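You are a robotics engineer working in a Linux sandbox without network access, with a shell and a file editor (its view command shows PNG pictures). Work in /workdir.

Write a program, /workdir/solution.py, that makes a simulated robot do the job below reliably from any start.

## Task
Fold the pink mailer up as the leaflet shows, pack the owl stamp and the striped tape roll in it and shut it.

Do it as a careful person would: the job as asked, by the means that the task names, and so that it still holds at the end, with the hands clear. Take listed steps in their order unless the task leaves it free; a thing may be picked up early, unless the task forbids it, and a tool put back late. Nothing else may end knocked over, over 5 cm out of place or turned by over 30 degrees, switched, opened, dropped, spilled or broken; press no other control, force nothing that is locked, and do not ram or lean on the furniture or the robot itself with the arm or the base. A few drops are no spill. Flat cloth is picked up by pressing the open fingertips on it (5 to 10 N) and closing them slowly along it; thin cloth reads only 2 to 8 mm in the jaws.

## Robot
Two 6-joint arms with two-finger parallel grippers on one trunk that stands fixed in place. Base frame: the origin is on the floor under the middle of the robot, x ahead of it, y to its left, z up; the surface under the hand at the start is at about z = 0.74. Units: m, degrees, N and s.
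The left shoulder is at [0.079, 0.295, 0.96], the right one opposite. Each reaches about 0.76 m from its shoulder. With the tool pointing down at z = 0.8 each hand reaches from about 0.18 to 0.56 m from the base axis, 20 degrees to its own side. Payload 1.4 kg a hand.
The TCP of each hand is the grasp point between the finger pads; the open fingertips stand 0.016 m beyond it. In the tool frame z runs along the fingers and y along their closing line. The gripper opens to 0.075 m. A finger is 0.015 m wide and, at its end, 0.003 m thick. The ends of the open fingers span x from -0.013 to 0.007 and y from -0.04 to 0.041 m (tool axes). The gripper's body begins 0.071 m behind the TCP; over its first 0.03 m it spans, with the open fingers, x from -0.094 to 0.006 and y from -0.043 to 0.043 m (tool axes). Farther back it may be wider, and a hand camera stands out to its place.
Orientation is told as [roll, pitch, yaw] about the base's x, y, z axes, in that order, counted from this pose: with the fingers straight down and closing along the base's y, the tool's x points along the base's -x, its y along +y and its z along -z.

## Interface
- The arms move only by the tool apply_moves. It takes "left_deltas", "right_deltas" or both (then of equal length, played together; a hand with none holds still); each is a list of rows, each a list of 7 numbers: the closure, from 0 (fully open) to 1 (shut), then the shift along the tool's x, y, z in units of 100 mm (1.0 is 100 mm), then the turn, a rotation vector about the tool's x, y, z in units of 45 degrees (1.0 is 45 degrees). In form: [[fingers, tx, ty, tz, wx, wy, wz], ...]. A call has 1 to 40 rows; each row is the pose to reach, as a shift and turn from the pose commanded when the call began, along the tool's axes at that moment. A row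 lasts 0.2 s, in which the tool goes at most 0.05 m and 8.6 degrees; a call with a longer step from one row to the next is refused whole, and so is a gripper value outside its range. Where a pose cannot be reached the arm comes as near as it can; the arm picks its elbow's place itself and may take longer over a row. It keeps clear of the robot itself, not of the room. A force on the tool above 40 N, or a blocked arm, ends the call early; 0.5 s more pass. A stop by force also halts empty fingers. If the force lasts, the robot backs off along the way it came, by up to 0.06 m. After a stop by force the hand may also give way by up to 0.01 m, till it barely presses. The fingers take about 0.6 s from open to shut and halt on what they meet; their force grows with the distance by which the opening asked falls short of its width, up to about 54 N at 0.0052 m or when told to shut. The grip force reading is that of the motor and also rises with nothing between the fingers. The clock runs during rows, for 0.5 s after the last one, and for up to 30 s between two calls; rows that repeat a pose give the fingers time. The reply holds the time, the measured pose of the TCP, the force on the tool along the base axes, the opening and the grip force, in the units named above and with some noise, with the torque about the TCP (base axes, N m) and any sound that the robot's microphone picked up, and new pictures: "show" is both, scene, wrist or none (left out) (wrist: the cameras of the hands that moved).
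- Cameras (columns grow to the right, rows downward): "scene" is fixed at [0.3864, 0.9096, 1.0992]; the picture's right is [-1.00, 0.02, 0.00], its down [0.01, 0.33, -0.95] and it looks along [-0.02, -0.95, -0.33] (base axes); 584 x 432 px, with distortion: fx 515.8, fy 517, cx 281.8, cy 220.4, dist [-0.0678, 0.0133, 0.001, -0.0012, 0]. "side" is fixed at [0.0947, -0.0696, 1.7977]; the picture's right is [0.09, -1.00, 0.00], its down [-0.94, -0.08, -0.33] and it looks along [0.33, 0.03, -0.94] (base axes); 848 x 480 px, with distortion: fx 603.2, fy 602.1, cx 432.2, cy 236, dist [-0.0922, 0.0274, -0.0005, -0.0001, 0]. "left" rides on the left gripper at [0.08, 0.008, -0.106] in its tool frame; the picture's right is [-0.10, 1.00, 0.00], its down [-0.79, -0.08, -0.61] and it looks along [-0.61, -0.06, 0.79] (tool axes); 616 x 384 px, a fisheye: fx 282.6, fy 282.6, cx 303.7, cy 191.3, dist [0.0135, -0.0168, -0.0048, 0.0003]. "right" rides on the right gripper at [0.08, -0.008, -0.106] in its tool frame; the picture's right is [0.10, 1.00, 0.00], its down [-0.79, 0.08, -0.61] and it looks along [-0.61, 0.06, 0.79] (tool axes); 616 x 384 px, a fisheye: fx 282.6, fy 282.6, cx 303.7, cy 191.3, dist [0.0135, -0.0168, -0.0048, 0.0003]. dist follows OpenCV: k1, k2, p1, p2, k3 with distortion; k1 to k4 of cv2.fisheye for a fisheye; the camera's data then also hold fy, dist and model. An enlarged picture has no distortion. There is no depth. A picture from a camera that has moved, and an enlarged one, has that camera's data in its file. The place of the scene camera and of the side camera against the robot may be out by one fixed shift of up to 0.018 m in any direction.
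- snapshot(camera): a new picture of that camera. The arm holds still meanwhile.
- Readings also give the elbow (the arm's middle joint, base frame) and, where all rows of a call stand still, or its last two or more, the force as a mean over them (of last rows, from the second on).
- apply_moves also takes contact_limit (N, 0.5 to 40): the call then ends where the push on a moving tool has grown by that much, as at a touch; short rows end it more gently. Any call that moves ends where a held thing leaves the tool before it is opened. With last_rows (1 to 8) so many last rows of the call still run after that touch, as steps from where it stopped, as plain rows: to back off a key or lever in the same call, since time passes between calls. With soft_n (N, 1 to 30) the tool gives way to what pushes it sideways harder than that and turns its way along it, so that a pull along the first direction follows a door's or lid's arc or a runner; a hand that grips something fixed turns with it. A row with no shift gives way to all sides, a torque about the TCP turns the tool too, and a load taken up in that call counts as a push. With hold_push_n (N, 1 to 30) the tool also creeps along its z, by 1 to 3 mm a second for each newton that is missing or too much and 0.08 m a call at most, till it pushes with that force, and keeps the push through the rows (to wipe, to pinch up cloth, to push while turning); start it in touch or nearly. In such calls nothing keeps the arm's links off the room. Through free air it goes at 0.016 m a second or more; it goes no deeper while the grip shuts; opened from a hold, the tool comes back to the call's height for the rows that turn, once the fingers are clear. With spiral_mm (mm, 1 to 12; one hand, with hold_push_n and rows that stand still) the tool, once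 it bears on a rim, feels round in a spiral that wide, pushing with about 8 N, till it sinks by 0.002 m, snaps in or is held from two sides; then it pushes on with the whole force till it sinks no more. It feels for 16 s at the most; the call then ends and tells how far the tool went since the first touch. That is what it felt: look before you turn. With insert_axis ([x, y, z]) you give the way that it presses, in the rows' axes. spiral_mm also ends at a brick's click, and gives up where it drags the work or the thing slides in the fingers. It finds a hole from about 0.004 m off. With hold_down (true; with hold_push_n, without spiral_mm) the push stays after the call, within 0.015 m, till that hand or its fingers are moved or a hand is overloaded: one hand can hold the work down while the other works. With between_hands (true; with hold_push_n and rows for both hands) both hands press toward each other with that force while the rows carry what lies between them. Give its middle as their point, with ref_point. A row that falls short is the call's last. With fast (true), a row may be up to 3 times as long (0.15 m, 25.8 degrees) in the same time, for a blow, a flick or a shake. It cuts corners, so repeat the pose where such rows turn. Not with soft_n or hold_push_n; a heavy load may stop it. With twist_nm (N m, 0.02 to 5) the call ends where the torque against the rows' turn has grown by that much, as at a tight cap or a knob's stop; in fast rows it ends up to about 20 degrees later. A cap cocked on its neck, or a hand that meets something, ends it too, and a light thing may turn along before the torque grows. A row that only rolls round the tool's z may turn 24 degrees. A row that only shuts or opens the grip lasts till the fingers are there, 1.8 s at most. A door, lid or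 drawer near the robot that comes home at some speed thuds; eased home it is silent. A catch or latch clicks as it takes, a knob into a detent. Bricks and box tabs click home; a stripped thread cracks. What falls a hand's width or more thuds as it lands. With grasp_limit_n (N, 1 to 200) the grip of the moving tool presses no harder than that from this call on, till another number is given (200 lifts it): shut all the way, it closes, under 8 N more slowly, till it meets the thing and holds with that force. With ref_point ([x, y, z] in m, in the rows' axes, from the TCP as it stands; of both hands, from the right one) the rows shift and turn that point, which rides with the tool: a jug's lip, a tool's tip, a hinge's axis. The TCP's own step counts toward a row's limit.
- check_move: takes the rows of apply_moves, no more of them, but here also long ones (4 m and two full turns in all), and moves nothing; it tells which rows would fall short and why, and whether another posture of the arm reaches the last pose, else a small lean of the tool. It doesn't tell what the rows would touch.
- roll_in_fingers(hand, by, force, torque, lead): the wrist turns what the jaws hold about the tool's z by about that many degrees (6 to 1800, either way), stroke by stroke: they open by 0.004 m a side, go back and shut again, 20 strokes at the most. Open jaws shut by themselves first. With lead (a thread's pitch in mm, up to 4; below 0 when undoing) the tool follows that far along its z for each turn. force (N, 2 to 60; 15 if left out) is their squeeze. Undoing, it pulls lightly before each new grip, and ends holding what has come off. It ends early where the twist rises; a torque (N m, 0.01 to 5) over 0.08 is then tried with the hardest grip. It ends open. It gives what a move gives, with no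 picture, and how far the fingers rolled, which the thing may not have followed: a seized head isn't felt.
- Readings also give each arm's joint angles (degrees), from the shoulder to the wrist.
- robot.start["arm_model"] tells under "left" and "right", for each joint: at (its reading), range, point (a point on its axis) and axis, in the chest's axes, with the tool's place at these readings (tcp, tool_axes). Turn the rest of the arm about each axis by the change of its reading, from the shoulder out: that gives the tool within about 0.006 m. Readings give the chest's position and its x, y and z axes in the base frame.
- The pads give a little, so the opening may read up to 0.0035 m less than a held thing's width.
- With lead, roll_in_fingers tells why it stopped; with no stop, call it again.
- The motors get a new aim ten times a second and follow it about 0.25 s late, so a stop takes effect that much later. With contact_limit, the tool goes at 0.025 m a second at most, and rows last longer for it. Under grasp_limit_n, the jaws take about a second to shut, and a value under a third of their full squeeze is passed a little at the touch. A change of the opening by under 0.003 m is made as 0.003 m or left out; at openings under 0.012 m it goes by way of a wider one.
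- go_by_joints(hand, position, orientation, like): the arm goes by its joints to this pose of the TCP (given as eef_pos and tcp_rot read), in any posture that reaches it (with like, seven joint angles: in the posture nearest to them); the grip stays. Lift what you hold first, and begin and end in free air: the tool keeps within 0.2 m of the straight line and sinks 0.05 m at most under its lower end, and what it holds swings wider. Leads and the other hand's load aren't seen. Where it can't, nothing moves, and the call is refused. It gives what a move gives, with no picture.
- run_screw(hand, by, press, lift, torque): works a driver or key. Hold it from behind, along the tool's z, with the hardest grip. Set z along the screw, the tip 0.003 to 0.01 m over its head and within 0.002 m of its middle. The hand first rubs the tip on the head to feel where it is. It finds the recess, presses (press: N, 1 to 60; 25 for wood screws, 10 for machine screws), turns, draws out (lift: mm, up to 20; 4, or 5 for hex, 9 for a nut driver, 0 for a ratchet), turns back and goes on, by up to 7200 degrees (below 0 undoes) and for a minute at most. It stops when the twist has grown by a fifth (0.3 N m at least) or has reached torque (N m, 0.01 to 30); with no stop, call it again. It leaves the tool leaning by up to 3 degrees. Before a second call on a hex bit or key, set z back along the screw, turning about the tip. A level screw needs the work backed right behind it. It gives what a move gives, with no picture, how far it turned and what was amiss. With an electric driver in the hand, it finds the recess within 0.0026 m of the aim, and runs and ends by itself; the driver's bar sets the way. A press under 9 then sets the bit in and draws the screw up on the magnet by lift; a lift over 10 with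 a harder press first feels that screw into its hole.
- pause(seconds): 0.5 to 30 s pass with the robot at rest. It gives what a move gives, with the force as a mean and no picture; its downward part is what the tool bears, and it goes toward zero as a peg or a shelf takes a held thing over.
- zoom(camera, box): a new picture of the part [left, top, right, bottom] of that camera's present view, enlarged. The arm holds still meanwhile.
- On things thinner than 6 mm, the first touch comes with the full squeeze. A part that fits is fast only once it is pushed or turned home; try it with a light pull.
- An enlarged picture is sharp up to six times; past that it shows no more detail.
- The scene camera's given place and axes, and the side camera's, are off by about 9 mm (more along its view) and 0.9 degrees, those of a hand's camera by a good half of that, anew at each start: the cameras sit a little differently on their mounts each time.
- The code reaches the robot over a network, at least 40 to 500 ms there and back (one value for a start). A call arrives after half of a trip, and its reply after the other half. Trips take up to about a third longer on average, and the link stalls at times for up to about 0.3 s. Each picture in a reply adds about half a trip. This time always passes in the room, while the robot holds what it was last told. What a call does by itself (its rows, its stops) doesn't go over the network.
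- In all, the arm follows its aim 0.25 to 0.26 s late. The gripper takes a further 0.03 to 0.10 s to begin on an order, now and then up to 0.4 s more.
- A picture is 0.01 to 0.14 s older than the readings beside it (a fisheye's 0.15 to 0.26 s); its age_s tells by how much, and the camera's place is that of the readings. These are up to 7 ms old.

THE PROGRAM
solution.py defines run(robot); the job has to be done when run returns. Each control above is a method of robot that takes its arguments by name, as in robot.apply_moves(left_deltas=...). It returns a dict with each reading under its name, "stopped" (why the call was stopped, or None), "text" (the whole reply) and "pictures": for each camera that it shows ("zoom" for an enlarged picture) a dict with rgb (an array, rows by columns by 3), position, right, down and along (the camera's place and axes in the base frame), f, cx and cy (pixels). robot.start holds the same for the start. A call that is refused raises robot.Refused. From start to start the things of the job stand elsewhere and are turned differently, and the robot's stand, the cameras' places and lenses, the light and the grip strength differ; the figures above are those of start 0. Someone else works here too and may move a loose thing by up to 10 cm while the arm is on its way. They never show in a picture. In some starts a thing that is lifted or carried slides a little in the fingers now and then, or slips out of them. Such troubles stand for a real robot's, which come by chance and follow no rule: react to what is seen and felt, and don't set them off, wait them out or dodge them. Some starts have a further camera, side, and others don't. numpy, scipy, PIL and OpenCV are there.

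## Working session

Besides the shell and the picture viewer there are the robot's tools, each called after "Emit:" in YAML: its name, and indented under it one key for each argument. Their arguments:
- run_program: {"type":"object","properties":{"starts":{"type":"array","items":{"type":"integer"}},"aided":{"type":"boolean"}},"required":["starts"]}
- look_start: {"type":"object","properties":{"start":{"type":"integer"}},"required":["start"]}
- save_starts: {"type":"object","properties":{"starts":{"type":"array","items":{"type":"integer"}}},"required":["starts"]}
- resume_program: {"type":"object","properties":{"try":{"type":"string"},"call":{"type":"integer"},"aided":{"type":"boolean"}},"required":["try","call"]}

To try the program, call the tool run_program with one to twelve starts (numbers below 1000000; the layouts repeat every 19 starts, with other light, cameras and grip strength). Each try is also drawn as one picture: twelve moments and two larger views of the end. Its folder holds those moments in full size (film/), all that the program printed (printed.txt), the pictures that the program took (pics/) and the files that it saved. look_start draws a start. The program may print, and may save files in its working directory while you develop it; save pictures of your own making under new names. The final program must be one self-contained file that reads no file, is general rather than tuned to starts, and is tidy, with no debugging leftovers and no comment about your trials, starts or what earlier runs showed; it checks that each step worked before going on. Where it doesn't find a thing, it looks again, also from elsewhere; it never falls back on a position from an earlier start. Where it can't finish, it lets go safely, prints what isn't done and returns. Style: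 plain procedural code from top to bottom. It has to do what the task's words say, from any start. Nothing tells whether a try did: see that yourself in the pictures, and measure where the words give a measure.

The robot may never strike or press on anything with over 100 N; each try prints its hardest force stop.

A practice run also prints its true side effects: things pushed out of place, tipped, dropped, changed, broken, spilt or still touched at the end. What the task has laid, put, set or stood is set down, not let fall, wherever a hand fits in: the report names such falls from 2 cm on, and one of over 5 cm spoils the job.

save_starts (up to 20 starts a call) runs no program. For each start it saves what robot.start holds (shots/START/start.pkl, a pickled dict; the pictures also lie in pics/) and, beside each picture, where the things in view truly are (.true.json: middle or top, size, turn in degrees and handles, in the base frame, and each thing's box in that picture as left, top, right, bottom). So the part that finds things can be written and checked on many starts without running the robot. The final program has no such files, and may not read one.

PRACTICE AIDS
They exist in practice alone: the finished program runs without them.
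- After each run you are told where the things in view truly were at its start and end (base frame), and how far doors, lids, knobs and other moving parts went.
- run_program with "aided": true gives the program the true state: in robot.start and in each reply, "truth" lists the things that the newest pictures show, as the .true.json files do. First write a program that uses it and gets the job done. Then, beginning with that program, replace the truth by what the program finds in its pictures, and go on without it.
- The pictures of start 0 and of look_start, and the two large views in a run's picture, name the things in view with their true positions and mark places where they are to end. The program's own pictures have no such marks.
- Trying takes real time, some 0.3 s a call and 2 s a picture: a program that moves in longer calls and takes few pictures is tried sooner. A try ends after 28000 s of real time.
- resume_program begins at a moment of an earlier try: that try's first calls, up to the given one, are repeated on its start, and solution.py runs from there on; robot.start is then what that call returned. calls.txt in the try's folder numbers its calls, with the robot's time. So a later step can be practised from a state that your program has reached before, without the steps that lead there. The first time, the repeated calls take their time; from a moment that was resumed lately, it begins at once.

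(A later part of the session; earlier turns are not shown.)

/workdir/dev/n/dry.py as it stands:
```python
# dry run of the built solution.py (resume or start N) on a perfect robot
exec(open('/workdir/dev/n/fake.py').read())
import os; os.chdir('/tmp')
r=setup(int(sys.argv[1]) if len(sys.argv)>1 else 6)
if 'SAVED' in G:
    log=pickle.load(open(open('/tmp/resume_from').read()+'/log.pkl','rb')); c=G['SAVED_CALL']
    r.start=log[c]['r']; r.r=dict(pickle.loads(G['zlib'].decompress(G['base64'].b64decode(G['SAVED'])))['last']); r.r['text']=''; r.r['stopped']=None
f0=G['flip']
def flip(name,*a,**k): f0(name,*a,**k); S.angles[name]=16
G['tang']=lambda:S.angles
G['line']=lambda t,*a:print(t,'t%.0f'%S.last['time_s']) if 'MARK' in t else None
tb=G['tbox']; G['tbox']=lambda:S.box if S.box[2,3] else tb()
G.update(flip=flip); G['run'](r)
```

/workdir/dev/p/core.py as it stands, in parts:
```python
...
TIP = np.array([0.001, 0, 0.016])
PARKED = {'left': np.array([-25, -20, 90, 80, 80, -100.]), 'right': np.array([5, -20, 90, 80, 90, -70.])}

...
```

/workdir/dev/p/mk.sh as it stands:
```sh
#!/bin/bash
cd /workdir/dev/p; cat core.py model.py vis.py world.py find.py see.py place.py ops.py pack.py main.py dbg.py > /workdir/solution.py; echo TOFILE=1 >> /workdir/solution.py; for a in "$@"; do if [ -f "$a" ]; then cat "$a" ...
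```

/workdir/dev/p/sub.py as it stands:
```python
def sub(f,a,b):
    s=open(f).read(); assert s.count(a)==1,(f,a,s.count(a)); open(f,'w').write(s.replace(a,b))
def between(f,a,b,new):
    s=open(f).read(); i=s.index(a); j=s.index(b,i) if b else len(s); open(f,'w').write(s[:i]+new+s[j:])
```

```bash
cd /workdir/dev/p; cat pack.py main.py dbg.py dry.py fake.py; cat ../lg.sh
```

```text
# ---------------------------------------------------------------- packing

ITEMS = {'owl stamp': 0.042, 'tape roll': 0.048}
PAD = np.array([-0.003, 0, 0.009])
PAD_HEIGHT = 0.011
TRAY_FLOOR = 0.004
SLOT = 0.028


def pick_ways(name, turn, lean):
    M = np.linalg.inv(S.box) @ flat_pose(*S.places[name])
    R = frame(-UP, M[:3, :3] @ rot(UP, turn) @ V) @ rot(V, lean)
    on_tray = (np.abs(apply(np.linalg.inv(flat_pose(*S.places['tray'])), [*S.places[name][:2], TABLE])[:2]) < [0.06, 0.09]).all()
    place = M[:3, 3] + (PAD_HEIGHT + (TRAY_FLOOR if on_tray else CARD * in_mailer(name))) * UP
    grip = grip_for(ITEMS[name] + (0.008 if in_mailer(name) else 0.02))
    return [way(place + z * UP, R, grip, PAD) for z in (0.1, 0.025, 0)], abs(lean) * 1e-4


def put_ways(name, u, v, sign, lean, tilt):
    R = rot(U, tilt) @ frame(-UP, sign * U) @ rot(V, lean)
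    place = np.array([u, v, CARD + PAD_HEIGHT])
    ways = [way(place + 0.085 * UP - tilt * 0.001 * V, R, grip_for(ITEMS[name]), PAD), way(place + 0.012 * UP, R, grip_for(ITEMS[name]), PAD)]
    return ways + [way(place, R, grip_for(ITEMS[name] + 0.004), PAD, -3 * UP)], abs(lean) * 1e-4 + tilt * 5e-4


def in_mailer(name):
    return (np.abs(apply(np.linalg.inv(S.box), [*S.places[name][:2], TABLE])[:2]) < [0.066, 0.036]).all()


def picks(name, **only):
    turns = (0, 180) if name == 'owl stamp' else range(0, 360, 20)
    furnish(without=name)
    found = rated(options(pick_ways, product([name], turns, only.get('leans', range(-45, 46, 15))), card_but(), most=300), S.box, only.get('hands', HANDS))
    furnish()
    return found


def put_job(name, h, leans):
    slots = [-np.sign(at[0]) * SLOT for at in S.packed.values()] or [-SLOT, SLOT]
    return options(put_ways, product([name], slots, (-0.003, 0), (1, -1), leans, (0, 5)), card_but(['base']), hands=[h]), None


def seek(name):
    """Looks for a thing all over the table, from afar and then from nearer."""
    for attempt in range(5):
        views = overview() if not attempt else [glance(apply(np.linalg.inv(S.box), [*S.places['tray'][:2], TABLE]) * (attempt % 2), 90 * attempt)]
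        if find_item(views, name, S.places['tray'], 0.16) or find_item(views, name, (0.42, 0, 0), 0.45):
            return
    raise Trouble('the %s is not to be seen' % name)


def holds(h, name):
    return ITEMS[name] - 0.007 < S.last[h + '_opening'] < ITEMS[name] + 0.011


def pick_up(name):
    """Takes a thing with the hand and the lean with which it can also be put into the mailer."""
    def jobs():
        found = [o for o in picks(name) if o.room > 0.006]
        return [put_job(name, h, {o.choice[2] for o in found if o.hand == h}) for h in HANDS]

    seek(name)
    put, _ = plan(jobs)
    h, lean = put.hand, put.choice[4]
    park(OTHER[h])
    for _ in range(4):
        found = picks(name, hands=[h], leans=[lean])
        if not found:
            raise Trouble('the %s is out of reach' % name)
        o, expected = min(found, key=lambda o: apart(S.box @ o.ways[0].pose, S.command[h])[1] * 4e-5 - merit(o.room, o.cost)), S.places[name]
        go_line(o)  #D
        travel(h, o.ways[0])
        view = picture(h)
        if not (find_item([view], name, expected, 0.025) or find_item([view], name, expected, 0.13)):
            raise Trouble('the %s is not where it was' % name)
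        if np.linalg.norm((S.places[name] - expected)[:2]) < 0.012:
            break
    turn = o.choice[1] + expected[2] - S.places[name][2]
    ways, _ = pick_ways(name, turn if name == 'tape roll' else 180 * round(turn / 180), lean)
    settle(h, ways[1], 0.002)
    follow(0.006, rest=1, **{h: ways[2]})
    line('down', h, PAD)  #D
    for w in ways:
        w.grip = 1.
    follow(rest=5, limit=20, **{h: ways[2]})
    line('gripped', h, PAD)  #D
    if not holds(h, name):
        raise Trouble('the %s is not in the fingers' % name)
    S.carrying, S.lean = h, lean
    del S.places[name]
    furnish()
    follow(0.01, **{h: ways[1::-1]})


def put_in(name):
    """Sets the thing in the fingers down in the mailer."""
    h = S.carrying
    found = best(S.box, [put_job(name, h, [S.lean])]) or best(S.box, [put_job(name, h, range(-45, 46, 15))])
    if found is None:
        raise Trouble('no room to put the %s in' % name)
    ways = found.worker.ways
    go_line(found.worker)  #D
    free = ways[2].grip
    for w in ways:
        w.grip = 1.
    travel(h, ways[0])
    still_there(h)
    if not holds(h, name):
        raise Trouble('the %s has slipped' % name)
    settle(h, ways[0], 0.0015)
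    line('above', h, PAD)  #D
    track(h, [shifted(ways[1], 0.03 * UP), ways[1]], 0.008)
    follow(0.004, rest=1, **{h: ways[2]})
    line('set', h, PAD)  #D
    S.carrying = None
    for w in ways:
        w.grip = grip_for(max(S.last[h + '_opening'] + 0.0065, 2 * HALF_OPEN * (1 - free)))
    follow(rest=3, limit=200, **{h: ways[2]})
    line('opened', h, PAD)  #D
    follow(0.008, **{h: [pushing(ways[2], NO_FORCE), ways[1], ways[0]]})
    S.packed[name] = found.worker.choice[1:3]
    check(h)


def pack(names):
    """Puts a thing into the mailer and sees that it lies there."""
    name, S.folds = names[0], []
    if S.carrying and not holds(S.carrying, name):
        S.carrying = None
    if not S.carrying:
        pick_up(name)
    put_in(name)
    at = apply(S.box, [*S.packed.pop(name), 0])
    for turn in (90, 0, 180):
        view = glance(np.array([0, -0.01, 0.02]), turn)
        loosen(0.004, 2)
        take_in([view])
        if find_item([view], name, (*at[:2], 0), 0.04) and in_mailer(name):
            S.packed[name] = apply(np.linalg.inv(S.box), [*S.places.pop(name)[:2], TABLE])[:2]
            return
    raise Trouble('the %s does not lie in the mailer' % name)


# ---------------------------------------------------------------- the job

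def recover():
    """Frees the hands and takes a fresh look at the mailer and at the folds that were being made."""
    free_hands()
    for h in HANDS:
        park(h)
    loosen(0.015, 5)
    if not look(*HANDS, *S.fixed, folds=S.folds):
        raise Trouble('the mailer is not to be seen')


def insist(what, action, left_to_do):
    """Repeats an action on what is left of a step till nothing is."""
    S.tried = []
    for _ in range(2 * len(left_to_do()) + 4):
        if not left_to_do():
            break
        try:
            action(left_to_do())
            mark(what)  #D
        except (Trouble, S.robot.Refused) as trouble:
            print('Trying again to %s: %s' % (what, trouble))
            troubled()  #D
            recover()
    if left_to_do():
        raise Trouble('could not %s' % what)


def short_of(angle, names):
    return lambda: [name for name in names if S.angles[name] < angle]


STEPS = [('lift the back ears', flip, short_of(9, BACK_EARS)),
         ('fold the back ears', sweep, short_of(78, BACK_EARS)),
         ('lift the front and side flaps', flip, short_of(9, ['front wall', *INNER_WALLS])),
         ('crease the back wall', crease_back_wall, short_of(38, ['back wall'])),
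         ('fold the front wall up', sweep, short_of(83, ['front wall'])),
         ('fold the front ears in', curl, short_of(78, FRONT_EARS)),
         ('lock the sides', roll_side, lambda: [side for side in SIDE if side not in S.locked]),
         ('pack the stamp and the tape', pack, lambda: [name for name in ITEMS if name not in S.packed]),
         ('fold the lid wings', curl, short_of(84, WINGS)),
         ('fold the tuck flap', bend_tuck, short_of(55, ['tuck flap'])),
         ('shut the lid', close_lid, short_of(85, ['lid']))]


def run(robot):
    set_up(robot)
    steps = list(STEPS)
    try:
        survey()
        while steps:
            insist(*steps[0])
            steps.pop(0)
    except (Trouble, robot.Refused) as trouble:
        print('Stopped: %s. Still to do: %s.' % (trouble, ', '.join(step[0] for step in steps)))
        free_hands()
    for h in HANDS:
        park(h)


# ---------------------------------------------------------------- DEBUG
import pickle, time, base64, zlib
np.set_printoptions(formatter={'all':lambda x:'%g'%x},linewidth=250)
class D: said={}; marks={}; log={}; truth={}; calls=0; scan=''; troubles=0; pics=True; quiet=True
_note=note
import builtins
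def print(*a,**k):
    if globals().get('TOFILE'):
        with open('log.txt','a') as f: builtins.print(*a,**k,file=f)
        if not str(a[0]).startswith(('END','Stopped','Trying')): return
    builtins.print(*a,**k)
def note(r):
    _note(r); D.calls+=1
    for t in r.get('truth') or []: D.truth[t['name']]=t
    if 'pictures' in r and r['pictures']:
        D.log[D.calls]=dict(r={**r,'pictures':{k:{**p,'rgb':cv2.imencode('.png',p['rgb'])[1]} for k,p in r['pictures'].items()}},state=state(),truth=dict(D.truth),last={k:v for k,v in S.last.items() if k not in('pictures','truth')})
    msg=[x for x in r['text'].split('\n') if not re.match(r'(time_s|stops so far|left_|right_|chest|(left|right) joints allow|zoom|picture|a new|the picture)',x)]
    if any(msg) and 'left_eef_pos' in r and not r.get('pictures'): print('   MSG',D.calls,[m[:110] for m in msg])
    return r
def state(): return pickle.dumps({k:v for k,v in vars(S).items() if k not in ('robot','last','fixed','arm','things')})
def dump(): pickle.dump(D.log,open('log.pkl','wb')); pickle.dump(D.marks,open('marks.pkl','wb'))
def tang(): return {k:D.truth['pink mailer '+k]['now'] for k in HINGES if 'pink mailer '+k in D.truth}
def tbox():
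    t=D.truth['pink mailer']; return T([*t['centre'][:2],TABLE],rot(UP,t['yaw']))
def short(k): return ''.join(w[0] for w in k.split())
def push(h):
    q=joints(h); M,ax,pt=fk(h,q); dq=np.radians(ik(h,S.command[h])[0]-ik(h,reading(h))[0])
    J=np.cross(ax[0],apply(M[0],TIP)-pt[0]); w=1/np.array([.5,.5,.5,.1,.1,.1])
    return S.box[:3,:3].T@np.linalg.lstsq(J*w[:,None],STIFFNESS*dq*w,rcond=None)[0]
def line(tag,*hp):
    s='%d %s t%.0f'%(D.calls,tag,S.last['time_s'])
    for h,p in zip(hp[::2],hp[1::2]): s+=' %s%s F%s o%.1f g%.0f'%(h[0],np.round(in_box(h,p)*1000,1),np.round(push(h),1),S.last[h+'_opening']*1000,S.last[h+'_grasp_force'])
    if 'pink mailer' in D.truth:
        t=D.truth['pink mailer']; s+=' box %.0f,%.0f,%g,%g'%(t['centre'][0]*1000,t['centre'][1]*1000,t['yaw'],t['tilt'])
    now=tang(); every='MARK' in tag
    print(s,*['%s=%g'%(short(k),a) for k,a in now.items() if (abs(a)>0.9 if every else abs(a-D.said.get(k,0))>0.45)]); D.said.update({k:a for k,a in now.items() if every or abs(a-D.said.get(k,0))>0.45})
def draw(v,k=2):
    im=cv2.resize(v.pic['rgb'][:,:,::-1],None,fx=k,fy=k,interpolation=cv2.INTER_CUBIC); e=visible_edges(v,S.box,S.angles)
    if len(e.at):
        off,w=match_edges(v,e,3)
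        for q,o,ww in zip(e.at,off,w): cv2.circle(im,tuple(((q+0.5)*k-0.5).round().astype(int)),1,(0,255,0) if ww>0 and abs(o)<1.5 else (255,0,0),-1)
    return im
def told(views,lost,folds):
    if D.pics:
        for v in views: cv2.imwrite('v%04d_%s.jpg'%(D.calls,v.name),draw(v,2 if v.name in HANDS else 1))
    ta=tang(); bad=['%s:%.0f/%g'%(short(k),S.angles[k],ta.get(k,-1)) for k in HINGES if k in folds or k in ta and abs(S.angles[k]-ta[k])>3]
    e=np.round((flat_place(S.box)-flat_place(tbox()))*[1000,1000,1]) if 'pink mailer' in D.truth else ''
    line('see %s e%s %s %s'%(' '.join(v.name[0]+v.name[1]*(v.name[0]=='s')+'?'*any(v is x for x in lost)+'%.2f/%.2f'%(v.share,outline_share(v)) for v in views),e,' '.join(bad),np.round([S.seen.get(k,-1) for k in folds]) if folds and hasattr(S,'seen') else ''))
def item_truth(name):
    t=D.truth.get({'tape roll':'striped tape roll'}.get(name,name)); return t and 'T%s %g %g'%(np.round(np.array(t['centre'])*1000),t['yaw'],t['tilt'])
def show_places(): print('   places',*['%s%s'%(k[:4],np.round(p*[1000,1000,1])) for k,p in S.places.items()],'edge %.3f'%S.edge)
def mark(name):
    D.marks[D.calls]=(name,state(),dict(D.truth),{k:v for k,v in S.last.items() if k not in('pictures','truth')},S.arm,{k:{**p,'rgb':np.zeros((*p['rgb'].shape[:2],0),np.uint8)} for k,p in S.fixed.items()})
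    line('== MARK '+name+' cpu%.0f'%time.process_time())
    if name==globals().get('STOP') : raise Stop()
class Stop(Exception): pass
def troubled():
    D.troubles+=1; line('TROUBLE')
    if D.troubles>globals().get('TROUBLES',3): raise Stop()
def go_line(o):
    print('  go',o.hand,'room %.0f/%.0f cost %.0f'%(o.room*1000,getattr(S,'room',0)*1000,o.cost*1000),aims(o.hand,stacked(o.ways),S.box)[0][2].round(),o.make.__name__,*[a if isinstance(a,str) else np.round(a,3) for a in o.choice if not isinstance(a,list)])
_run=run; _set_up=set_up; _survey=survey
def set_up(robot):
    if 'SAVED' in globals():
        name,st,D.truth,S.last,S.arm,S.fixed=pickle.loads(zlib.decompress(base64.b64decode(SAVED))); vars(S).update(pickle.loads(st)); S.robot=robot; furnish()
        D.calls=SAVED_CALL-1; note(robot.start); del STEPS[:[s[0] for s in STEPS].index(name) if name!='survey' else 0]; return
    _set_up(robot); D.calls=-1; note(robot.start)
    if not globals().get('SIDECAM'): S.fixed.pop('side',None)
def survey():
    if 'SAVED' not in globals(): _survey(); mark('survey')
def run(robot):
    try: _run(robot)
    except Stop: print('STOP')
    except Exception:
        import traceback; print('END crash',traceback.format_exc()[-900:])
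    finally:
        dump(); print('END cpu%.0f'%time.process_time(),[m[0][:22] for m in D.marks.values()][-1:],'troubles',D.troubles); line('MARK end')
# dry run of the built solution.py on a perfect kinematic robot: checks planning only.  dry.py start...
import sys,pickle,json,glob,time,os
import numpy as np
from scipy.spatial.transform import Rotation as Rot
from types import SimpleNamespace
src=open('/workdir/solution.py').read(); rooms=pickle.load(open('/workdir/dev/p/rooms.pkl','rb')); os.chdir('/tmp')
class Refused(Exception): pass
class Fake:
    Refused=Refused
    def __init__(s,n):
        s.start=pickle.load(open('/workdir/shots/%d/start.pkl'%n,'rb'))
        s.r={k:v for k,v in s.start.items() if k not in('pictures','truth')}; s.r['text']=''; s.r['stopped']=None
    def apply_moves(s,**k):
        s.r=dict(s.r); n=0
        for h in G['HANDS']:
            if h+'_deltas' in k:
                R=np.array(k[h+'_deltas']); n=len(R); assert n<=40 and R[:,0].min()>=0 and R[:,0].max()<=1,R[:,0]
                M=[np.eye(4)]+[G['T'](r[1:4]/10,G['rotv'](np.radians(r[4:]*45))) for r in R]
                for a,b in zip(M,M[1:]):
                    d=G['apart'](a,b); assert d[0]<=0.05 and d[1]<=8.6,d
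                P=S.command[h]@M[-1]; q=G['ik'](h,P)[0]
                s.r[h+'_eef_pos']=P[:3,3]; s.r[h+'_tcp_rot']=Rot.from_matrix(P[:3,:3]*[-1,1,-1]).as_euler('xyz',degrees=True)
                s.r[h+'_joint angles']=np.insert(q,2,0); s.r[h+'_opening']=0.075*(1-R[-1,0])
        s.r['text']='click'; s.r['time_s']+=0.2*n+0.6; return s.r
    def pause(s,seconds): s.r['time_s']+=seconds; return s.r
for n in map(int,sys.argv[1:]):
    G={}; exec(src,G); G['TOFILE']=0; S=G['S']; D=G['D']; room=rooms[n]; t0=time.time(); print('=== start',n)
    def survey():
        S.box=G['flat_pose'](*room['box']); S.edge=pickle.load(open('/workdir/dev/p/edges.pkl','rb'))[n]; S.places.update({k:v for k,v in room.items() if k!='box'}); G['furnish']()
    def overview():
        for h in G['HANDS']: G['park'](h)
    def find_item(views,name,middle,span): S.places.setdefault(name,np.array(middle,float)); return True
    def line(t,*a):
        if 'MARK' in t and os.environ.get('V'): print(t,'t%.0f'%S.last['time_s'])
    def note(r):
        S.last=r; S.clicks+=1; return r
    def go_line(o,old=G['go_line']):
        if os.environ.get('V'): old(o)
        elif o.make.__name__ not in('press_ways','clamp_ways'): print(' %s:%s%.0f/%.0f'%(o.make.__name__[:3],o.hand[0],min(o.room,getattr(S,'room',1))*1000,o.cost*1000),end='')
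    G.update(survey=survey,overview=overview,find_tray=lambda v:None,find_item=find_item,look=lambda *a,**k:True,picture=lambda *a,**k:None,dump=lambda:None,line=line,retrim=lambda *a:0.,holds=lambda *a:True,note=note,go_line=go_line)
    G['run'](Fake(n)); print('sim %.0f real %.0f'%(S.last['time_s'],time.time()-t0),flush=True)
# dry run of solution.py against a perfect kinematic robot: checks planning only
import sys,pickle,json,glob,time
import numpy as np
src=open('/workdir/solution.py').read(); G={}; exec(src,G); S=G['S']; D=G['D']
from scipy.spatial.transform import Rotation as Rot
class Refused(Exception): pass
class Fake:
    Refused=Refused
    def __init__(s,n):
        s.start=pickle.load(open('/workdir/shots/%d/start.pkl'%n,'rb')); tr={}
        for f in glob.glob('/workdir/shots/%d/pics/*.true.json'%n):
            for t in json.load(open(f))['things']: tr[t['name']]=t
        s.start['truth']=list(tr.values()); s.r={k:v for k,v in s.start.items() if k not in('pictures','truth')}; s.r['text']=''; s.r['stopped']=None
        s.rows=0; s.calls=0
    def apply_moves(s,**k):
        s.r=dict(s.r); n=0
        for h in G['HANDS']:
            if h+'_deltas' in k:
                R=np.array(k[h+'_deltas']); n=len(R); assert n<=40 and R[:,0].min()>=0 and R[:,0].max()<=1,R[:,0]
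                M=[np.eye(4)]+[G['T'](r[1:4]/10,G['rotv'](np.radians(r[4:]*45))) for r in R]
                for a,b in zip(M,M[1:]):
                    d=G['apart'](a,b); assert d[0]<=0.05 and d[1]<=8.6,d
                P=S.command[h]@M[-1]; q=G['ik'](h,P)[0]
                s.r[h+'_eef_pos']=P[:3,3]; s.r[h+'_tcp_rot']=Rot.from_matrix(P[:3,:3]*[-1,1,-1]).as_euler('xyz',degrees=True)
                s.r[h+'_joint angles']=np.insert(q,2,0); s.r[h+'_opening']=0.075*(1-R[-1,0])
        s.r['time_s']+=0.2*n+0.6; return s.r
    def pause(s,seconds): return s.r
def setup(n):
    r=Fake(n); D.truth={}; D.pics=False; G['observe']=lambda *a,**k:1.; G['picture']=lambda *a,**k:None; G['dump']=lambda:None
    G['line']=lambda *a:None; G['retrim']=lambda *a:0.; G['scan']=lambda *a:None
    return r
#!/bin/bash
# lg.sh RUN from to [t]  : log lines between calls; t = keep track lines
awk -v a=$2 -v b=$3 -v t=$4 '{ if ($1 ~ /^[0-9]+$/) c=$1; if (c>=a && c<=b && $1!="item" && $1!="places" && (t!="" || $2!="t")) print }' /workdir/runs/$1/log.txt | grep -v "MSG.*left the tool" | sed -E 's/ +/ /g; s/ t[0-9]+ / /' | cut -c1-${W:-170}
```

```bash
cd /workdir/dev/p; python3 - <<'E'
from sub import *
sub('core.py',"PARKED = {'left': np.array([-25, -20, 90, 80, 80, -100.]), 'right': np.array([5, -20, 90, 80, 90, -70.])}","PARKED = {'left': np.array([-25, -20, 90, 70, 80, -50.]), 'right': np.array([5, -20, 90, 70, 110, -40.])}")
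E
./mk.sh; export OMP_NUM_THREADS=1 OPENBLAS_NUM_THREADS=1; (python3 dry.py 0 4 18 > /tmp/d1.txt 2>&1 & python3 dry.py 6 13 15 > /tmp/d2.txt 2>&1; wait); cat /tmp/d1.txt /tmp/d2.txt | cut -c1-600
```

```text
=== start 0
 fli:l59/2 fli:l33/0 swe:r33/14  move [0.367 0.23 -63] -> [0.284 0.151 -83.897] room 32 cost 12/11 n81 from None
 car:l49/0 swe:l32/11 fli:l23/2 fli:l21/2  move [0.284 0.151 -83.897] -> [0.348 0.214 -54.106] room 29 cost 1/0 n61 from None
 car:l72/0 fli:l29/1  move [0.348 0.214 -54.106] -> [0.379 0.175 -38.409] room 25 cost 0/0 n31 from 35 cost 17
 car:l87/0 rai:l25/0 swe:r18/11  move [0.379 0.175 -38.409] -> [0.414 0.217 -64.195] room 30 cost 4/0 n19 from None
 car:l77/0 cur:r30/0  move [0.414 0.217 -64.195] -> [0.344 0.169 -105.283] room 22 cost 4/0 n43 from 3 cost 5
 car:l57/0 cur:l22/0  move [0.344 0.169 -105.283] -> [0.382 0.183 -113.257] room 24 cost 10/8 n15 from 7 cost 15
 car:l50/0 rai:r24/5 sid:l24/5  move [0.382 0.183 -113.257] -> [0.403 0.231 -68.014] room 15 cost 11/5 n235 from 1 cost 16
 car:l52/0 sid:r15/5  move [0.403 0.231 -68.014] -> [0.359 0.189 -106.804] room 18 cost 8/0 n199 from 6 cost 17
 car:l67/0 pic:r18/2 put:r18/8END crash Traceback (most recent call last):
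  File "<string>", line 2058, in run
  File "<string>", line 1978, in run
  File "<string>", line 1945, in insist
  File "<string>", line 1919, in pack
  File "<string>", line 1094, in take_in
AttributeError: 'NoneType' object has no attribute 'name'

END cpu84 ['lock the sides'] troubles 0
sim 758 real 85
=== start 4
 fli:l49/0 fli:l45/1 swe:r54/11  move [0.31 0.173 -79] -> [0.326 0.127 -91.488] room 32 cost 12/11 n31 from None
 car:l48/0 swe:l32/11 fli:l34/4 fli:l31/4  move [0.326 0.127 -91.488] -> [0.358 0.123 -69.011] room 33 cost 2/0 n54 from 0 cost 2
 car:l73/0 fli:l33/2  move [0.358 0.123 -69.011] -> [0.378 0.107 -48.283] room 20 cost 0/0 n118 from 15 cost 15
 car:l78/0 rai:l20/0 swe:r28/13  move [0.378 0.107 -48.283] -> [0.389 0.132 -83.644] room 52 cost 5/0 n2 from 7 cost 4
 car:l75/0 cur:r52/0 cur:l20/0 rai:l27/5 sid:r27/5 sid:l19/5  move [0.389 0.132 -83.644] -> [0.361 0.154 -113.136] room 20 cost 6/0 n157 from 5 cost 17
 car:l65/0 pic:r20/2 put:r20/6END crash Traceback (most recent call last):
  File "<string>", line 2058, in run
  File "<string>", line 1978, in run
  File "<string>", line 1945, in insist
  File "<string>", line 1919, in pack
  File "<string>", line 1094, in take_in
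AttributeError: 'NoneType' object has no attribute 'name'

END cpu113 ['lock the sides'] troubles 0
sim 686 real 29
=== start 18
 fli:l13/2  move [0.471 0.235 -57] -> [0.397 0.194 -57] room 4 cost 0/0 n280 from None
 dra:l53/0  move [0.398 0.196 -57.016] -> [0.361 0.205 -57.016] room 21 cost 0/0 n214 from None
 dra:l74/0 fli:l21/0 swe:r39/16  move [0.362 0.205 -57.015] -> [0.326 0.127 -91.488] room 32 cost 12/11 n127 from None
 car:l48/0 swe:l32/11 fli:l25/9  move [0.326 0.127 -91.488] -> [0.372 0.144 -58.039] room 42 cost 2/0 n88 from None
 car:l73/0 fli:l42/2 fli:r12/2  move [0.372 0.144 -58.039] -> [0.374 0.146 -41.394] room 20 cost 0/0 n74 from 24 cost 15
 car:l82/0 rai:l20/0 swe:r29/13  move [0.374 0.146 -41.394] -> [0.406 0.149 -86.784] room 51 cost 5/0 n5 from 5 cost 22
 car:l75/0 cur:r51/0 cur:l13/0 rai:r22/5 sid:l22/5 sid:r18/5  move [0.406 0.149 -86.784] -> [0.419 0.143 -120.798] room 22 cost 6/0 n161 from 4 cost 17
 car:l62/0 pic:r22/2 put:r22/6END crash Traceback (most recent call last):
  File "<string>", line 2058, in run
  File "<string>", line 1978, in run
  File "<string>", line 1945, in insist
  File "<string>", line 1919, in pack
  File "<string>", line 1094, in take_in
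AttributeError: 'NoneType' object has no attribute 'name'

END cpu152 ['lock the sides'] troubles 0
sim 729 real 39
=== start 6
 fli:l23/1  move [0.419 0.116 -105] -> [0.383 0.136 -105] room 23 cost 0/0 n15 from 7 cost 1
 dra:l54/0 fli:l21/0 swe:r48/13  move [0.384 0.135 -104.998] -> [0.368 0.13 -107.429] room 35 cost 14/11 n3 from 3 cost 14
 car:l85/0 swe:l35/13 fli:l49/2 fli:r22/2 fli:l33/4  move [0.368 0.13 -107.429] -> [0.402 0.159 -127.532] room 33 cost 2/0 n139 from 25 cost 17
 car:l82/0 rai:r33/2  move [0.402 0.159 -127.532] -> [0.41 0.125 -131.973] room 23 cost 13/12 n65 from None
 car:l85/0 swe:l23/11 cur:l19/0  move [0.41 0.125 -131.973] -> [0.418 0.123 -98.375] room 49 cost 5/0 n12 from 1 cost 16
 car:l49/0 cur:r49/0 rai:r30/5 sid:l30/5 sid:r18/8  move [0.418 0.123 -98.375] -> [0.384 0.141 -127.241] room 19 cost 2/0 n245 from 3 cost 14
 car:l54/0 pic:r19/2 put:r19/2END crash Traceback (most recent call last):
  File "<string>", line 2058, in run
  File "<string>", line 1978, in run
  File "<string>", line 1945, in insist
  File "<string>", line 1919, in pack
  File "<string>", line 1094, in take_in
AttributeError: 'NoneType' object has no attribute 'name'

END cpu47 ['lock the sides'] troubles 0
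sim 736 real 47
=== start 13
 fli:l55/0 fli:l14/1 swe:l20/15  move [0.291 0.225 -147] -> [0.352 0.166 -112.955] room 46 cost 13/11 n0 from None
 car:l57/0 swe:r46/13 fli:l42/2 fli:l27/2  move [0.352 0.166 -112.955] -> [0.379 0.097 -117.156] room 22 cost 1/0 n32 from 3 cost 2
 car:l86/0 fli:r22/1 rai:r20/7 swe:l16/15 cur:l28/0  move [0.379 0.097 -117.156] -> [0.383 0.168 -92.223] room 32 cost 4/0 n12 from None
 car:l54/0 cur:r32/0 rai:l26/5 sid:r26/5 sid:l23/5  move [0.383 0.168 -92.223] -> [0.361 0.163 -123.412] room 18 cost 2/0 n250 from 3 cost 14
 car:l56/0 pic:r18/2 put:r18/2END crash Traceback (most recent call last):
  File "<string>", line 2058, in run
  File "<string>", line 1978, in run
  File "<string>", line 1945, in insist
  File "<string>", line 1919, in pack
  File "<string>", line 1094, in take_in
AttributeError: 'NoneType' object has no attribute 'name'

END cpu71 ['lock the sides'] troubles 0
sim 688 real 24
=== start 15
 fli:l18/2  move [0.494 0.222 -68] -> [0.383 0.191 -68] room 20 cost 0/0 n153 from None
 dra:l46/0 fli:l19/0 swe:r51/16  move [0.388 0.193 -68.025] -> [0.326 0.127 -91.488] room 32 cost 12/11 n80 from None
 car:l78/0 swe:l32/11 fli:l25/9  move [0.326 0.127 -91.488] -> [0.36 0.178 -61.678] room 32 cost 2/0 n58 from None
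 car:l73/0 fli:l32/2  move [0.36 0.178 -61.678] -> [0.393 0.216 -94.305] room 43 cost 4/0 n78 from 12 cost 4
 car:l91/0 fli:l43/4  move [0.393 0.216 -94.305] -> [0.415 0.225 -128.302] room 22 cost 7/0 n218 from None
 car:l78/0 rai:r22/7  move [0.415 0.225 -128.302] -> [0.41 0.125 -131.973] room 23 cost 13/12 n119 from None
 car:l85/0 swe:l23/11 cur:l19/0  move [0.41 0.125 -131.973] -> [0.383 0.168 -92.223] room 32 cost 4/0 n20 from 1 cost 16
 car:l49/0 cur:r32/0 rai:l27/5 sid:r27/5 sid:l23/5  move [0.383 0.168 -92.223] -> [0.419 0.143 -120.798] room 22 cost 6/0 n137 from 3 cost 14
 car:l62/0 pic:r22/2 put:r22/6END crash Traceback (most recent call last):
  File "<string>", line 2058, in run
  File "<string>", line 1978, in run
  File "<string>", line 1945, in insist
  File "<string>", line 1919, in pack
  File "<string>", line 1094, in take_in
AttributeError: 'NoneType' object has no attribute 'name'

END cpu126 ['lock the sides'] troubles 0
sim 766 real 56
```

```bash
cd /workdir; for s in 0 4 18; do echo "#### $s"; grep -E "MARK|TROUBLE|Trying|move|places" runs/056_start$s/log.txt | sed -E 's/ +/ /g' | cut -c1-190; done
```

```text
#### 0
 places leaf[629 93 -10] tray[433 -94 -12] owl [426 -133 -6] tape[442 -52 -90] edge 0.162
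5 == MARK survey cpu5 t8 box 367,230,-63,0
20 == MARK lift the back ears cpu6 t36 box 366,231,-63,0 lbe=17.7
35 == MARK lift the back ears cpu6 t60 box 366,232,-63,0 lbe=17.7 rbe=18.4
71 == MARK fold the back ears cpu8 t105 box 366,232,-63,0 lbe=17.7 rbe=95.8
 places leaf[629 93 -10] tray[429 -106 -13] owl [404 -150 -7] tape[421 -73 18] edge 0.162
 move [0.37 0.232 -63.198] -> [0.295 0.151 -96.032] room 35 cost 12/11 n90 from None
123 == MARK fold the back ears cpu16 t191 box 292,153,-96,0 lbe=89.9 rbe=94.8
139 == MARK lift the front and side flaps cpu17 t219 box 292,154,-96,0 lbe=89.8 liw=16.5 rbe=94.8
152 == MARK lift the front and side flaps cpu18 t241 box 292,152,-96,0 lbe=89.7 liw=16.5 rbe=94.8 riw=16.5
 places leaf[629 93 -10] tray[434 -94 -13] owl [425 -135 -7] tape[441 -56 -180] edge 0.162
 move [0.296 0.153 -95.871] -> [0.348 0.214 -54.106] room 27 cost 1/0 n73 from None
184 == MARK lift the front and side flaps cpu23 t292 box 350,209,-53,0 fw=16.9 lbe=89.8 liw=16.5 rbe=94.8 riw=16.5
 places leaf[629 93 -10] tray[432 -95 -13] owl [425 -135 -7] tape[441 -56 108] edge 0.162
 move [0.352 0.209 -53.292] -> [0.379 0.175 -38.409] room 25 cost 0/0 n24 from 33 cost 17
213 == MARK crease the back wall cpu27 t367 box 374,178,-37,0 fw=16.9 bw=45.4 lbe=88.4 liw=16.4 rbe=94.7 riw=16.5
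246 == MARK fold the front wall up cpu30 t452 box 376,180,-36,0 fw=90.8 bw=45 lfe=-25.9 lbe=88.3 liw=16.4 rfe=-25.9 rbe=94.7 riw=16.5
 places leaf[629 93 -10] tray[429 -102 -14] owl [414 -150 -7] tape[430 -73 -77] edge 0.162
 move [0.38 0.183 -35.754] -> [0.414 0.217 -64.195] room 31 cost 4/0 n29 from None
298 == MARK fold the front ears in cpu40 t533 box 412,214,-64,0 fw=90.4 bw=42.3 lfe=-25.8 lbe=88.3 liw=16.4 rfe=92.4 rbe=94.6 riw=16.4
 places leaf[629 93 -10] tray[426 -107 -11] owl [415 -154 -7] tape[428 -77 -157] edge 0.162
 move [0.417 0.217 -63.844] -> [0.344 0.169 -105.283] room 21 cost 4/0 n65 from 3 cost 5
349 == MARK fold the front ears in cpu48 t620 box 339,167,-106,0 fw=88.2 bw=41 lfe=90.7 lbe=88.2 liw=16.4 rfe=92.3 rbe=94.6 riw=16.4
 places leaf[629 93 -10] tray[703 207 -17] owl [415 -154 -7] tape[428 -77 -157] edge 0.162
 move [0.343 0.172 -105.304] -> [0.385 0.179 -99.348] room 37 cost 10/7 n11 from 11 cost 13
Trying again to lock the sides: the tab has not clicked
441 TROUBLE t762 box 376,176,-97,0
 places leaf[629 93 -10] tray[707 193 -11] owl [415 -154 -7] tape[428 -77 -157] edge 0.162
 move [0.375 0.176 -100.891] -> [0.417 0.197 -77.214] room 21 cost 12/7 n83 from 14 cost 15
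Trying again to lock the sides: the left hand is held up
492 TROUBLE t868 box 421,206,-80,5
Trying again to lock the sides: the left hand is held up
514 TROUBLE t915 box 415,213,-85,1
Trying again to lock the sides: the left hand is held up
538 TROUBLE t966 box 420,218,-87,1
Trying again to lock the sides: the left hand is held up
574 TROUBLE t1034 box 419,223,-88,1
Trying again to lock the sides: the left hand is held up
597 TROUBLE t1081 box 425,226,-90,0
Trying again to lock the sides: the left hand is held up
622 TROUBLE t1132 box 436,232,-92,1
622 MARK end t1132 box 436,232,-92,1 fw=90.1 bw=87.5 lfe=90.3 lbe=89.5 low=89.7 lwt=75.7 liw=103.4 rfe=98.5 rbe=76 riw=16.3
#### 4
 places leaf[705 148 -11] tray[477 -213 7] owl [472 -173 191] tape[482 -255 89] edge 0.210
5 == MARK survey cpu4 t8 box 310,173,-79,0
18 == MARK lift the back ears cpu5 t37 box 309,174,-79,0 rbe=17.5
31 == MARK lift the back ears cpu6 t60 box 309,175,-79,0 lbe=16.4 rbe=17.5
64 == MARK fold the back ears cpu8 t106 box 309,175,-79,0 lbe=16.4 rbe=95.1
 places leaf[705 148 -11] tray[474 -216 6] owl [469 -173 -168] tape[479 -277 16] edge 0.210
 move [0.317 0.173 -79.234] -> [0.326 0.127 -91.488] room 32 cost 12/11 n33 from None
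114 == MARK fold the back ears cpu15 t196 box 317,131,-91,0 lbe=90.9 rbe=94.7
130 == MARK lift the front and side flaps cpu16 t228 box 319,131,-92,0 lbe=90.8 rbe=94.7 riw=16.4
143 == MARK lift the front and side flaps cpu17 t252 box 318,135,-92,0 lbe=90.7 lwt=-1 liw=18.6 rbe=94.7 riw=16.4
 places leaf[705 148 -11] tray[474 -219 5] owl [468 -173 -167] tape[477 -260 -137] edge 0.210
 move [0.326 0.133 -92.415] -> [0.36 0.143 -65.251] room 33 cost 2/0 n88 from 2 cost 2
173 == MARK lift the front and side flaps cpu22 t306 box 349,145,-65,0 fw=5.5 lbe=90.8 liw=18.5 rbe=94.6 riw=16.4
188 == MARK lift the front and side flaps cpu23 t332 box 347,144,-66,0 fw=20.7 lbe=90.8 liw=18.4 rbe=94.6 riw=16.3
 places leaf[705 148 -11] tray[475 -216 6] owl [469 -178 -168] tape[477 -260 -64] edge 0.210
 move [0.355 0.141 -65.814] -> [0.374 0.146 -41.394] room 20 cost 0/0 n166 from 10 cost 15
216 == MARK crease the back wall cpu28 t415 box 361,148,-42,0 fw=20.7 bw=45.2 lbe=88 liw=18.4 rbe=94.5 riw=16.3
251 == MARK fold the front wall up cpu31 t509 box 363,149,-41,0 fw=92.6 bw=45 lfe=-32.1 lbe=88 liw=18.3 rfe=-29.9 rbe=94.5 riw=16.3
 places leaf[705 148 -11] tray[475 -231 5] owl [471 -193 -169] tape[479 -274 -84] edge 0.210
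 move [0.372 0.148 -41.134] -> [0.389 0.132 -83.644] room 28 cost 4/0 n1 from None
304 == MARK fold the front ears in cpu46 t608 box 382,134,-83,0 fw=91.1 bw=42.4 lfe=-32 lbe=87.9 liw=18.3 rfe=94.1 rbe=94.4 riw=16.3
 places leaf[705 148 -11] tray[475 -217 6] owl [472 -186 190] tape[482 -267 -28] edge 0.210
 move [0.391 0.133 -83.633] -> [0.379 0.112 -107.966] room 21 cost 4/0 n58 from 4 cost 2
357 == MARK fold the front ears in cpu55 t706 box 372,114,-107,0 fw=90.2 bw=41 lfe=92.6 lbe=87.9 liw=18.3 rfe=94 rbe=94.4 riw=16.2
Trying again to lock the sides: the tab has not clicked
434 TROUBLE t853 box 371,112,-104,0
 places leaf[705 148 -11] tray[471 -223 5] owl [468 -183 -160] tape[476 -266 -115] edge 0.210
 move [0.375 0.104 -107.259] -> [0.389 0.116 -91.692] room 28 cost 14/7 n0 from 5 cost 15
Trying again to lock the sides: the left hand is held up
484 TROUBLE t970 box 385,124,-93,0
Trying again to lock the sides: the left hand is held up
517 TROUBLE t1039 box 396,134,-98,1
Trying again to lock the sides: the left hand is held up
541 TROUBLE t1091 box 401,137,-100,0
Trying again to lock the sides: the left hand is held up
576 TROUBLE t1163 box 418,145,-107,0
Trying again to lock the sides: the left hand is held up
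599 TROUBLE t1214 box 426,144,-109,0
Trying again to lock the sides: the left hand is held up
622 TROUBLE t1266 box 436,149,-112,0
622 MARK end t1266 box 436,149,-112,0 fw=90.3 bw=87.5 lfe=89.5 lbe=89.5 low=89.8 lwt=74.2 liw=104.9 rfe=95 rbe=76.1 riw=16.1
#### 18
 places leaf[796 223 -11] tray[486 -173 19] owl [473 -135 -156] tape[502 -211 76] edge 0.296
5 == MARK survey cpu5 t8 box 471,235,-57,0
18 == MARK lift the back ears cpu6 t37 box 470,237,-57,0 lbe=18.7
 places leaf[796 223 -11] tray[484 -170 19] owl [471 -135 -158] tape[500 -211 62] edge 0.296
 move [0.465 0.236 -56.463] -> [0.398 0.204 -56.463] room 6 cost 0/0 n248 from None
 move [0.429 0.213 -55.072] -> [0.388 0.222 -55.072] room 14 cost 0/0 n242 from None
 move [0.413 0.215 -54.731] -> [0.373 0.223 -54.731] room 20 cost 0/0 n250 from None
 move [0.399 0.218 -54.535] -> [0.376 0.229 -54.535] room 20 cost 0/0 n189 from 8 cost 0
78 == MARK lift the back ears cpu23 t132 box 398,220,-55,0 lbe=18.7 rbe=16.8
 places leaf[796 223 -11] tray[484 -166 18] owl [470 -132 -162] tape[499 -209 131] edge 0.296
 move [0.395 0.221 -54.71] -> [0.358 0.173 -54.71] room 50 cost 16/11 n212 from None
126 == MARK fold the back ears cpu47 t220 box 378,191,-55,0 lbe=18.6 rbe=96
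 places leaf[796 223 -11] tray[489 -169 19] owl [472 -128 -154] tape[502 -222 107] edge 0.296
 move [0.375 0.194 -54.221] -> [0.326 0.127 -91.488] room 32 cost 12/11 n128 from None
177 == MARK fold the back ears cpu60 t316 box 331,123,-91,0 lbe=91.2 rbe=95.5
193 == MARK lift the front and side flaps cpu61 t344 box 331,124,-91,0 lbe=91.1 liw=16.5 rbe=95.5
206 == MARK lift the front and side flaps cpu63 t369 box 332,126,-92,0 lbe=90.9 liw=16.5 rbe=95.5 riw=17
 places leaf[796 223 -11] tray[485 -167 18] owl [468 -80 22] tape[497 -208 -98] edge 0.296
 move [0.329 0.13 -91.134] -> [0.36 0.178 -61.678] room 31 cost 2/0 n73 from None
235 == MARK lift the front and side flaps cpu66 t418 box 365,170,-62,0 fw=5.8 lbe=91.2 liw=16.5 rbe=95.4 riw=17
248 == MARK lift the front and side flaps cpu67 t440 box 365,169,-62,0 fw=21.2 lbe=91.1 liw=16.5 rbe=95.4 riw=17
 places leaf[796 223 -11] tray[486 -162 19] owl [470 -126 -154] tape[496 -208 -64] edge 0.296
 move [0.361 0.173 -61.275] -> [0.381 0.161 -41.986] room 23 cost 0/0 n91 from 22 cost 19
276 == MARK crease the back wall cpu72 t519 box 384,161,-43,0 fw=21.2 bw=45.4 lbe=88.8 liw=16.5 rbe=95.4 riw=17
309 == MARK fold the front wall up cpu75 t605 box 391,165,-39,0 fw=88.7 bw=44.1 lfe=-17.5 lbe=88.8 liw=16.4 rfe=-17.5 rbe=95.3 riw=17
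 places leaf[796 223 -11] tray[493 -180 20] owl [479 -144 -159] tape[508 -221 65] edge 0.296
 move [0.386 0.169 -38.319] -> [0.418 0.156 -62.438] room 38 cost 4/0 n9 from None
359 == MARK fold the front ears in cpu82 t686 box 420,151,-61,0 fw=88.3 bw=41.7 lfe=-17.4 lbe=85.6 liw=16.4 rfe=91.7 rbe=95.3 riw=16.9
394 == MARK fold the front ears in cpu84 t745 box 422,152,-62,0 fw=88.9 bw=41.5 lfe=92.8 lbe=85.5 liw=16.4 rfe=91.6 rbe=95.2 riw=16.9
Trying again to lock the sides: the tab has not clicked
465 TROUBLE t867 box 419,153,-64,0
Trying again to lock the sides: the right hand is held up
490 TROUBLE t914 box 381,159,-74,0
 places leaf[796 223 -11] tray[486 -167 18] owl [468 -133 200] tape[496 -209 -115] edge 0.296
 move [0.364 0.187 -76.682] -> [0.38 0.131 -87.982] room 29 cost 7/6 n0 from 9 cost 15
Trying again to lock the sides: the right hand is held up
529 TROUBLE t982 box 398,153,-83,0
 places leaf[796 223 -11] tray[482 -185 19] owl [464 -151 -158] tape[492 -226 148] edge 0.296
 move [0.519 0.203 -108.141] -> [0.454 0.154 -93.98] room 39 cost 20/17 n5 from 6 cost 30
Trying again to lock the sides: the mailer is not where it was
543 TROUBLE t1008 box 371,195,-93,0
548 MARK end t1016 box 371,195,-93,0 fw=88.9 bw=44.6 lfe=92.7 lbe=91.1 liw=16.3 rfe=91.4 rbe=91.5 row=12.8 rwt=75.2 riw=14
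```

```bash
cd /workdir/dev/p; sed -i "s/look=lambda \*a,\*\*k:True,/look=lambda *a,**k:True,take_in=lambda *a,**k:True,/" dry.py; cd ..; W=200 ./lg.sh 056_start18 18 110 | grep -E "move|carried|see|go" | head -40; cat /workdir/runs/056_start0/printed.txt | tail -5; ls /workdir/runs/056_start0 | grep -v "^v0"
```

```text
18 see l1.00/0.99 sc0.94/0.95 r0.73/0.76 e[-5 -1 1] lbe:17/18.7 [62] box 470,237,-57,0 lbe=18.7
 move [0.465 0.236 -56.463] -> [0.398 0.204 -56.463] room 6 cost 0/0 n248 from None
 go left room 57/57 cost 0 [-1 58 69 53 90 62] drag_ways 30 1 0
24 see l0.97/0.97 e[-5 -1 1] box 470,237,-57,0
28 carried l[-6.7 10.8 1.7] F[0.7 -2.2 -8.4] o0.0 g42 box 435,215,-55,0
32 see l0.88/0.88 sc0.97/0.97 r0.65/0.67 e[-5 -1 -0] box 434,214,-55,0
 move [0.429 0.213 -55.072] -> [0.388 0.222 -55.072] room 14 cost 0/0 n242 from None
 go left room 65/65 cost 0 [3 54 78 49 90 38] drag_ways 0 1 0
34 see l0.98/0.98 e[-4 -1 -0] box 434,214,-55,0
38 carried l[-14.1 48.6 1.7] F[-1.3 -1.4 -8.3] o0.0 g43 box 421,215,-55,0
42 see l0.92/0.92 sc0.94/0.94 r0.69/0.70 e[-5 -1 0] box 418,216,-55,0
 move [0.413 0.215 -54.731] -> [0.373 0.223 -54.731] room 20 cost 0/0 n250 from None
 go left room 71/71 cost 0 [3 50 84 45 90 38] drag_ways 0 1 0
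44 see l0.99/0.99 e[-5 -1 0] box 418,216,-55,0
48 carried l[-13.8 50.8 1.5] F[-1.3 -1.2 -8.6] o0.0 g43 box 405,217,-55,0
52 see l0.91/0.91 sc0.94/0.95 r0.67/0.67 e[-4 1 0] box 403,217,-55,0
 move [0.399 0.218 -54.535] -> [0.376 0.229 -54.535] room 20 cost 0/0 n189 from 8 cost 0
 go left room 76/76 cost 0 [3 47 90 43 90 38] drag_ways 0 1 0
54 see l0.99/0.99 e[-4 1 0] box 403,217,-55,0
59 carried l[-4.9 61 1.8] F[-1.6 -0.6 -7.9] o0.0 g43 box 401,218,-55,0
63 see l0.94/0.94 sc0.95/0.95 r0.67/0.68 e[-4 1 0] box 399,219,-55,0
 go left room 10/10 cost 0 [12 72 43 68 92 47] flip_ways right back ear 0.078 1 0
65 see l0.95/0.95 e[-3 1 0] box 399,219,-55,0
78 see l0.96/0.97 sc0.99/0.99 r0.64/0.69 e[-3 1 0] rbe:16/16.8 [67] box 398,220,-55,0 rbe=16.8
 move [0.395 0.221 -54.71] -> [0.358 0.173 -54.71] room 50 cost 16/11 n212 from None
 go left room 77/77 cost 0 [2 47 91 42 90 38] drag_ways 0 1 0
84 see l0.99/0.99 e[-3 1 0] box 398,220,-55,0
88 carried l[13 24.8 1.6] F[2.1 -2.8 -10.9] o0.0 g42 box 379,193,-55,0
92 see l0.95/0.95 sc0.96/0.96 r0.61/0.63 e[-3 1 0] box 378,191,-55,0
 go left room 91/44 cost 1 [1 35 111 26 96 36] press_ways [-0.05 0.083 0] [1 0 0] 0.6 1 10 17
94 see l0.94/0.94 e[-4 2 0] box 378,191,-55,0
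 go right room 44/44 cost 16 [33 73 52 25 67 88] sweep_ways right back ear 0.078 25 -30 0 165
99 see r1.00/1.00 e[-3 2 1] box 378,191,-55,0
Trying again to lock the sides: the left hand is held up
Trying again to lock the sides: the left hand is held up
Trying again to lock the sides: the left hand is held up
Trying again to lock the sides: the left hand is held up
END cpu103 ['fold the front ears in'] troubles 7
calls.txt
film
film.png
log.pkl
log.txt
marks.pkl
pics
printed.txt
solution.py
```

```bash
cd /workdir/runs; for r in 056_start0 056_start6 055 054 053; do [ -d $r ] && { echo $r; ls -l --time-style=full-iso $r/v0*.jpg | awk '{print $7, $9}' | sed -n '1p;$p'; tail -1 $r/calls.txt | cut -c1-100; }; done; ls -d 05*; for n in $(seq 0 18); do ls /workdir/shots/$n/pics | grep -q side && echo -n "$n "; done; nproc; free -g | head -2
```

```text
056_start0
19:16:14.572691655 056_start0/v0005_left.jpg
19:57:55.035508326 056_start0/v0615_left.jpg
622 1132.5 s apply_moves
056_start6
19:16:11.085384343 056_start6/v0005_left.jpg
20:12:37.679504496 056_start6/v0821_scene.jpg
822 1667.0 s apply_moves
050_start6
052_start6
053_start10
053_start15
053_start17
053_start2
054_start11
054_start15
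054_start17
054_start4
055_start11
055_start15
055_start17
055_start4
055_start9
056_start0
056_start18
056_start4
056_start6
057_start4
0 1 2 3 4 5 6 7 8 9 10 11 12 13 14 15 16 17 18 2
               total        used        free      shared  buff/cache   available
Mem:               3           0           3           0           0           3
```

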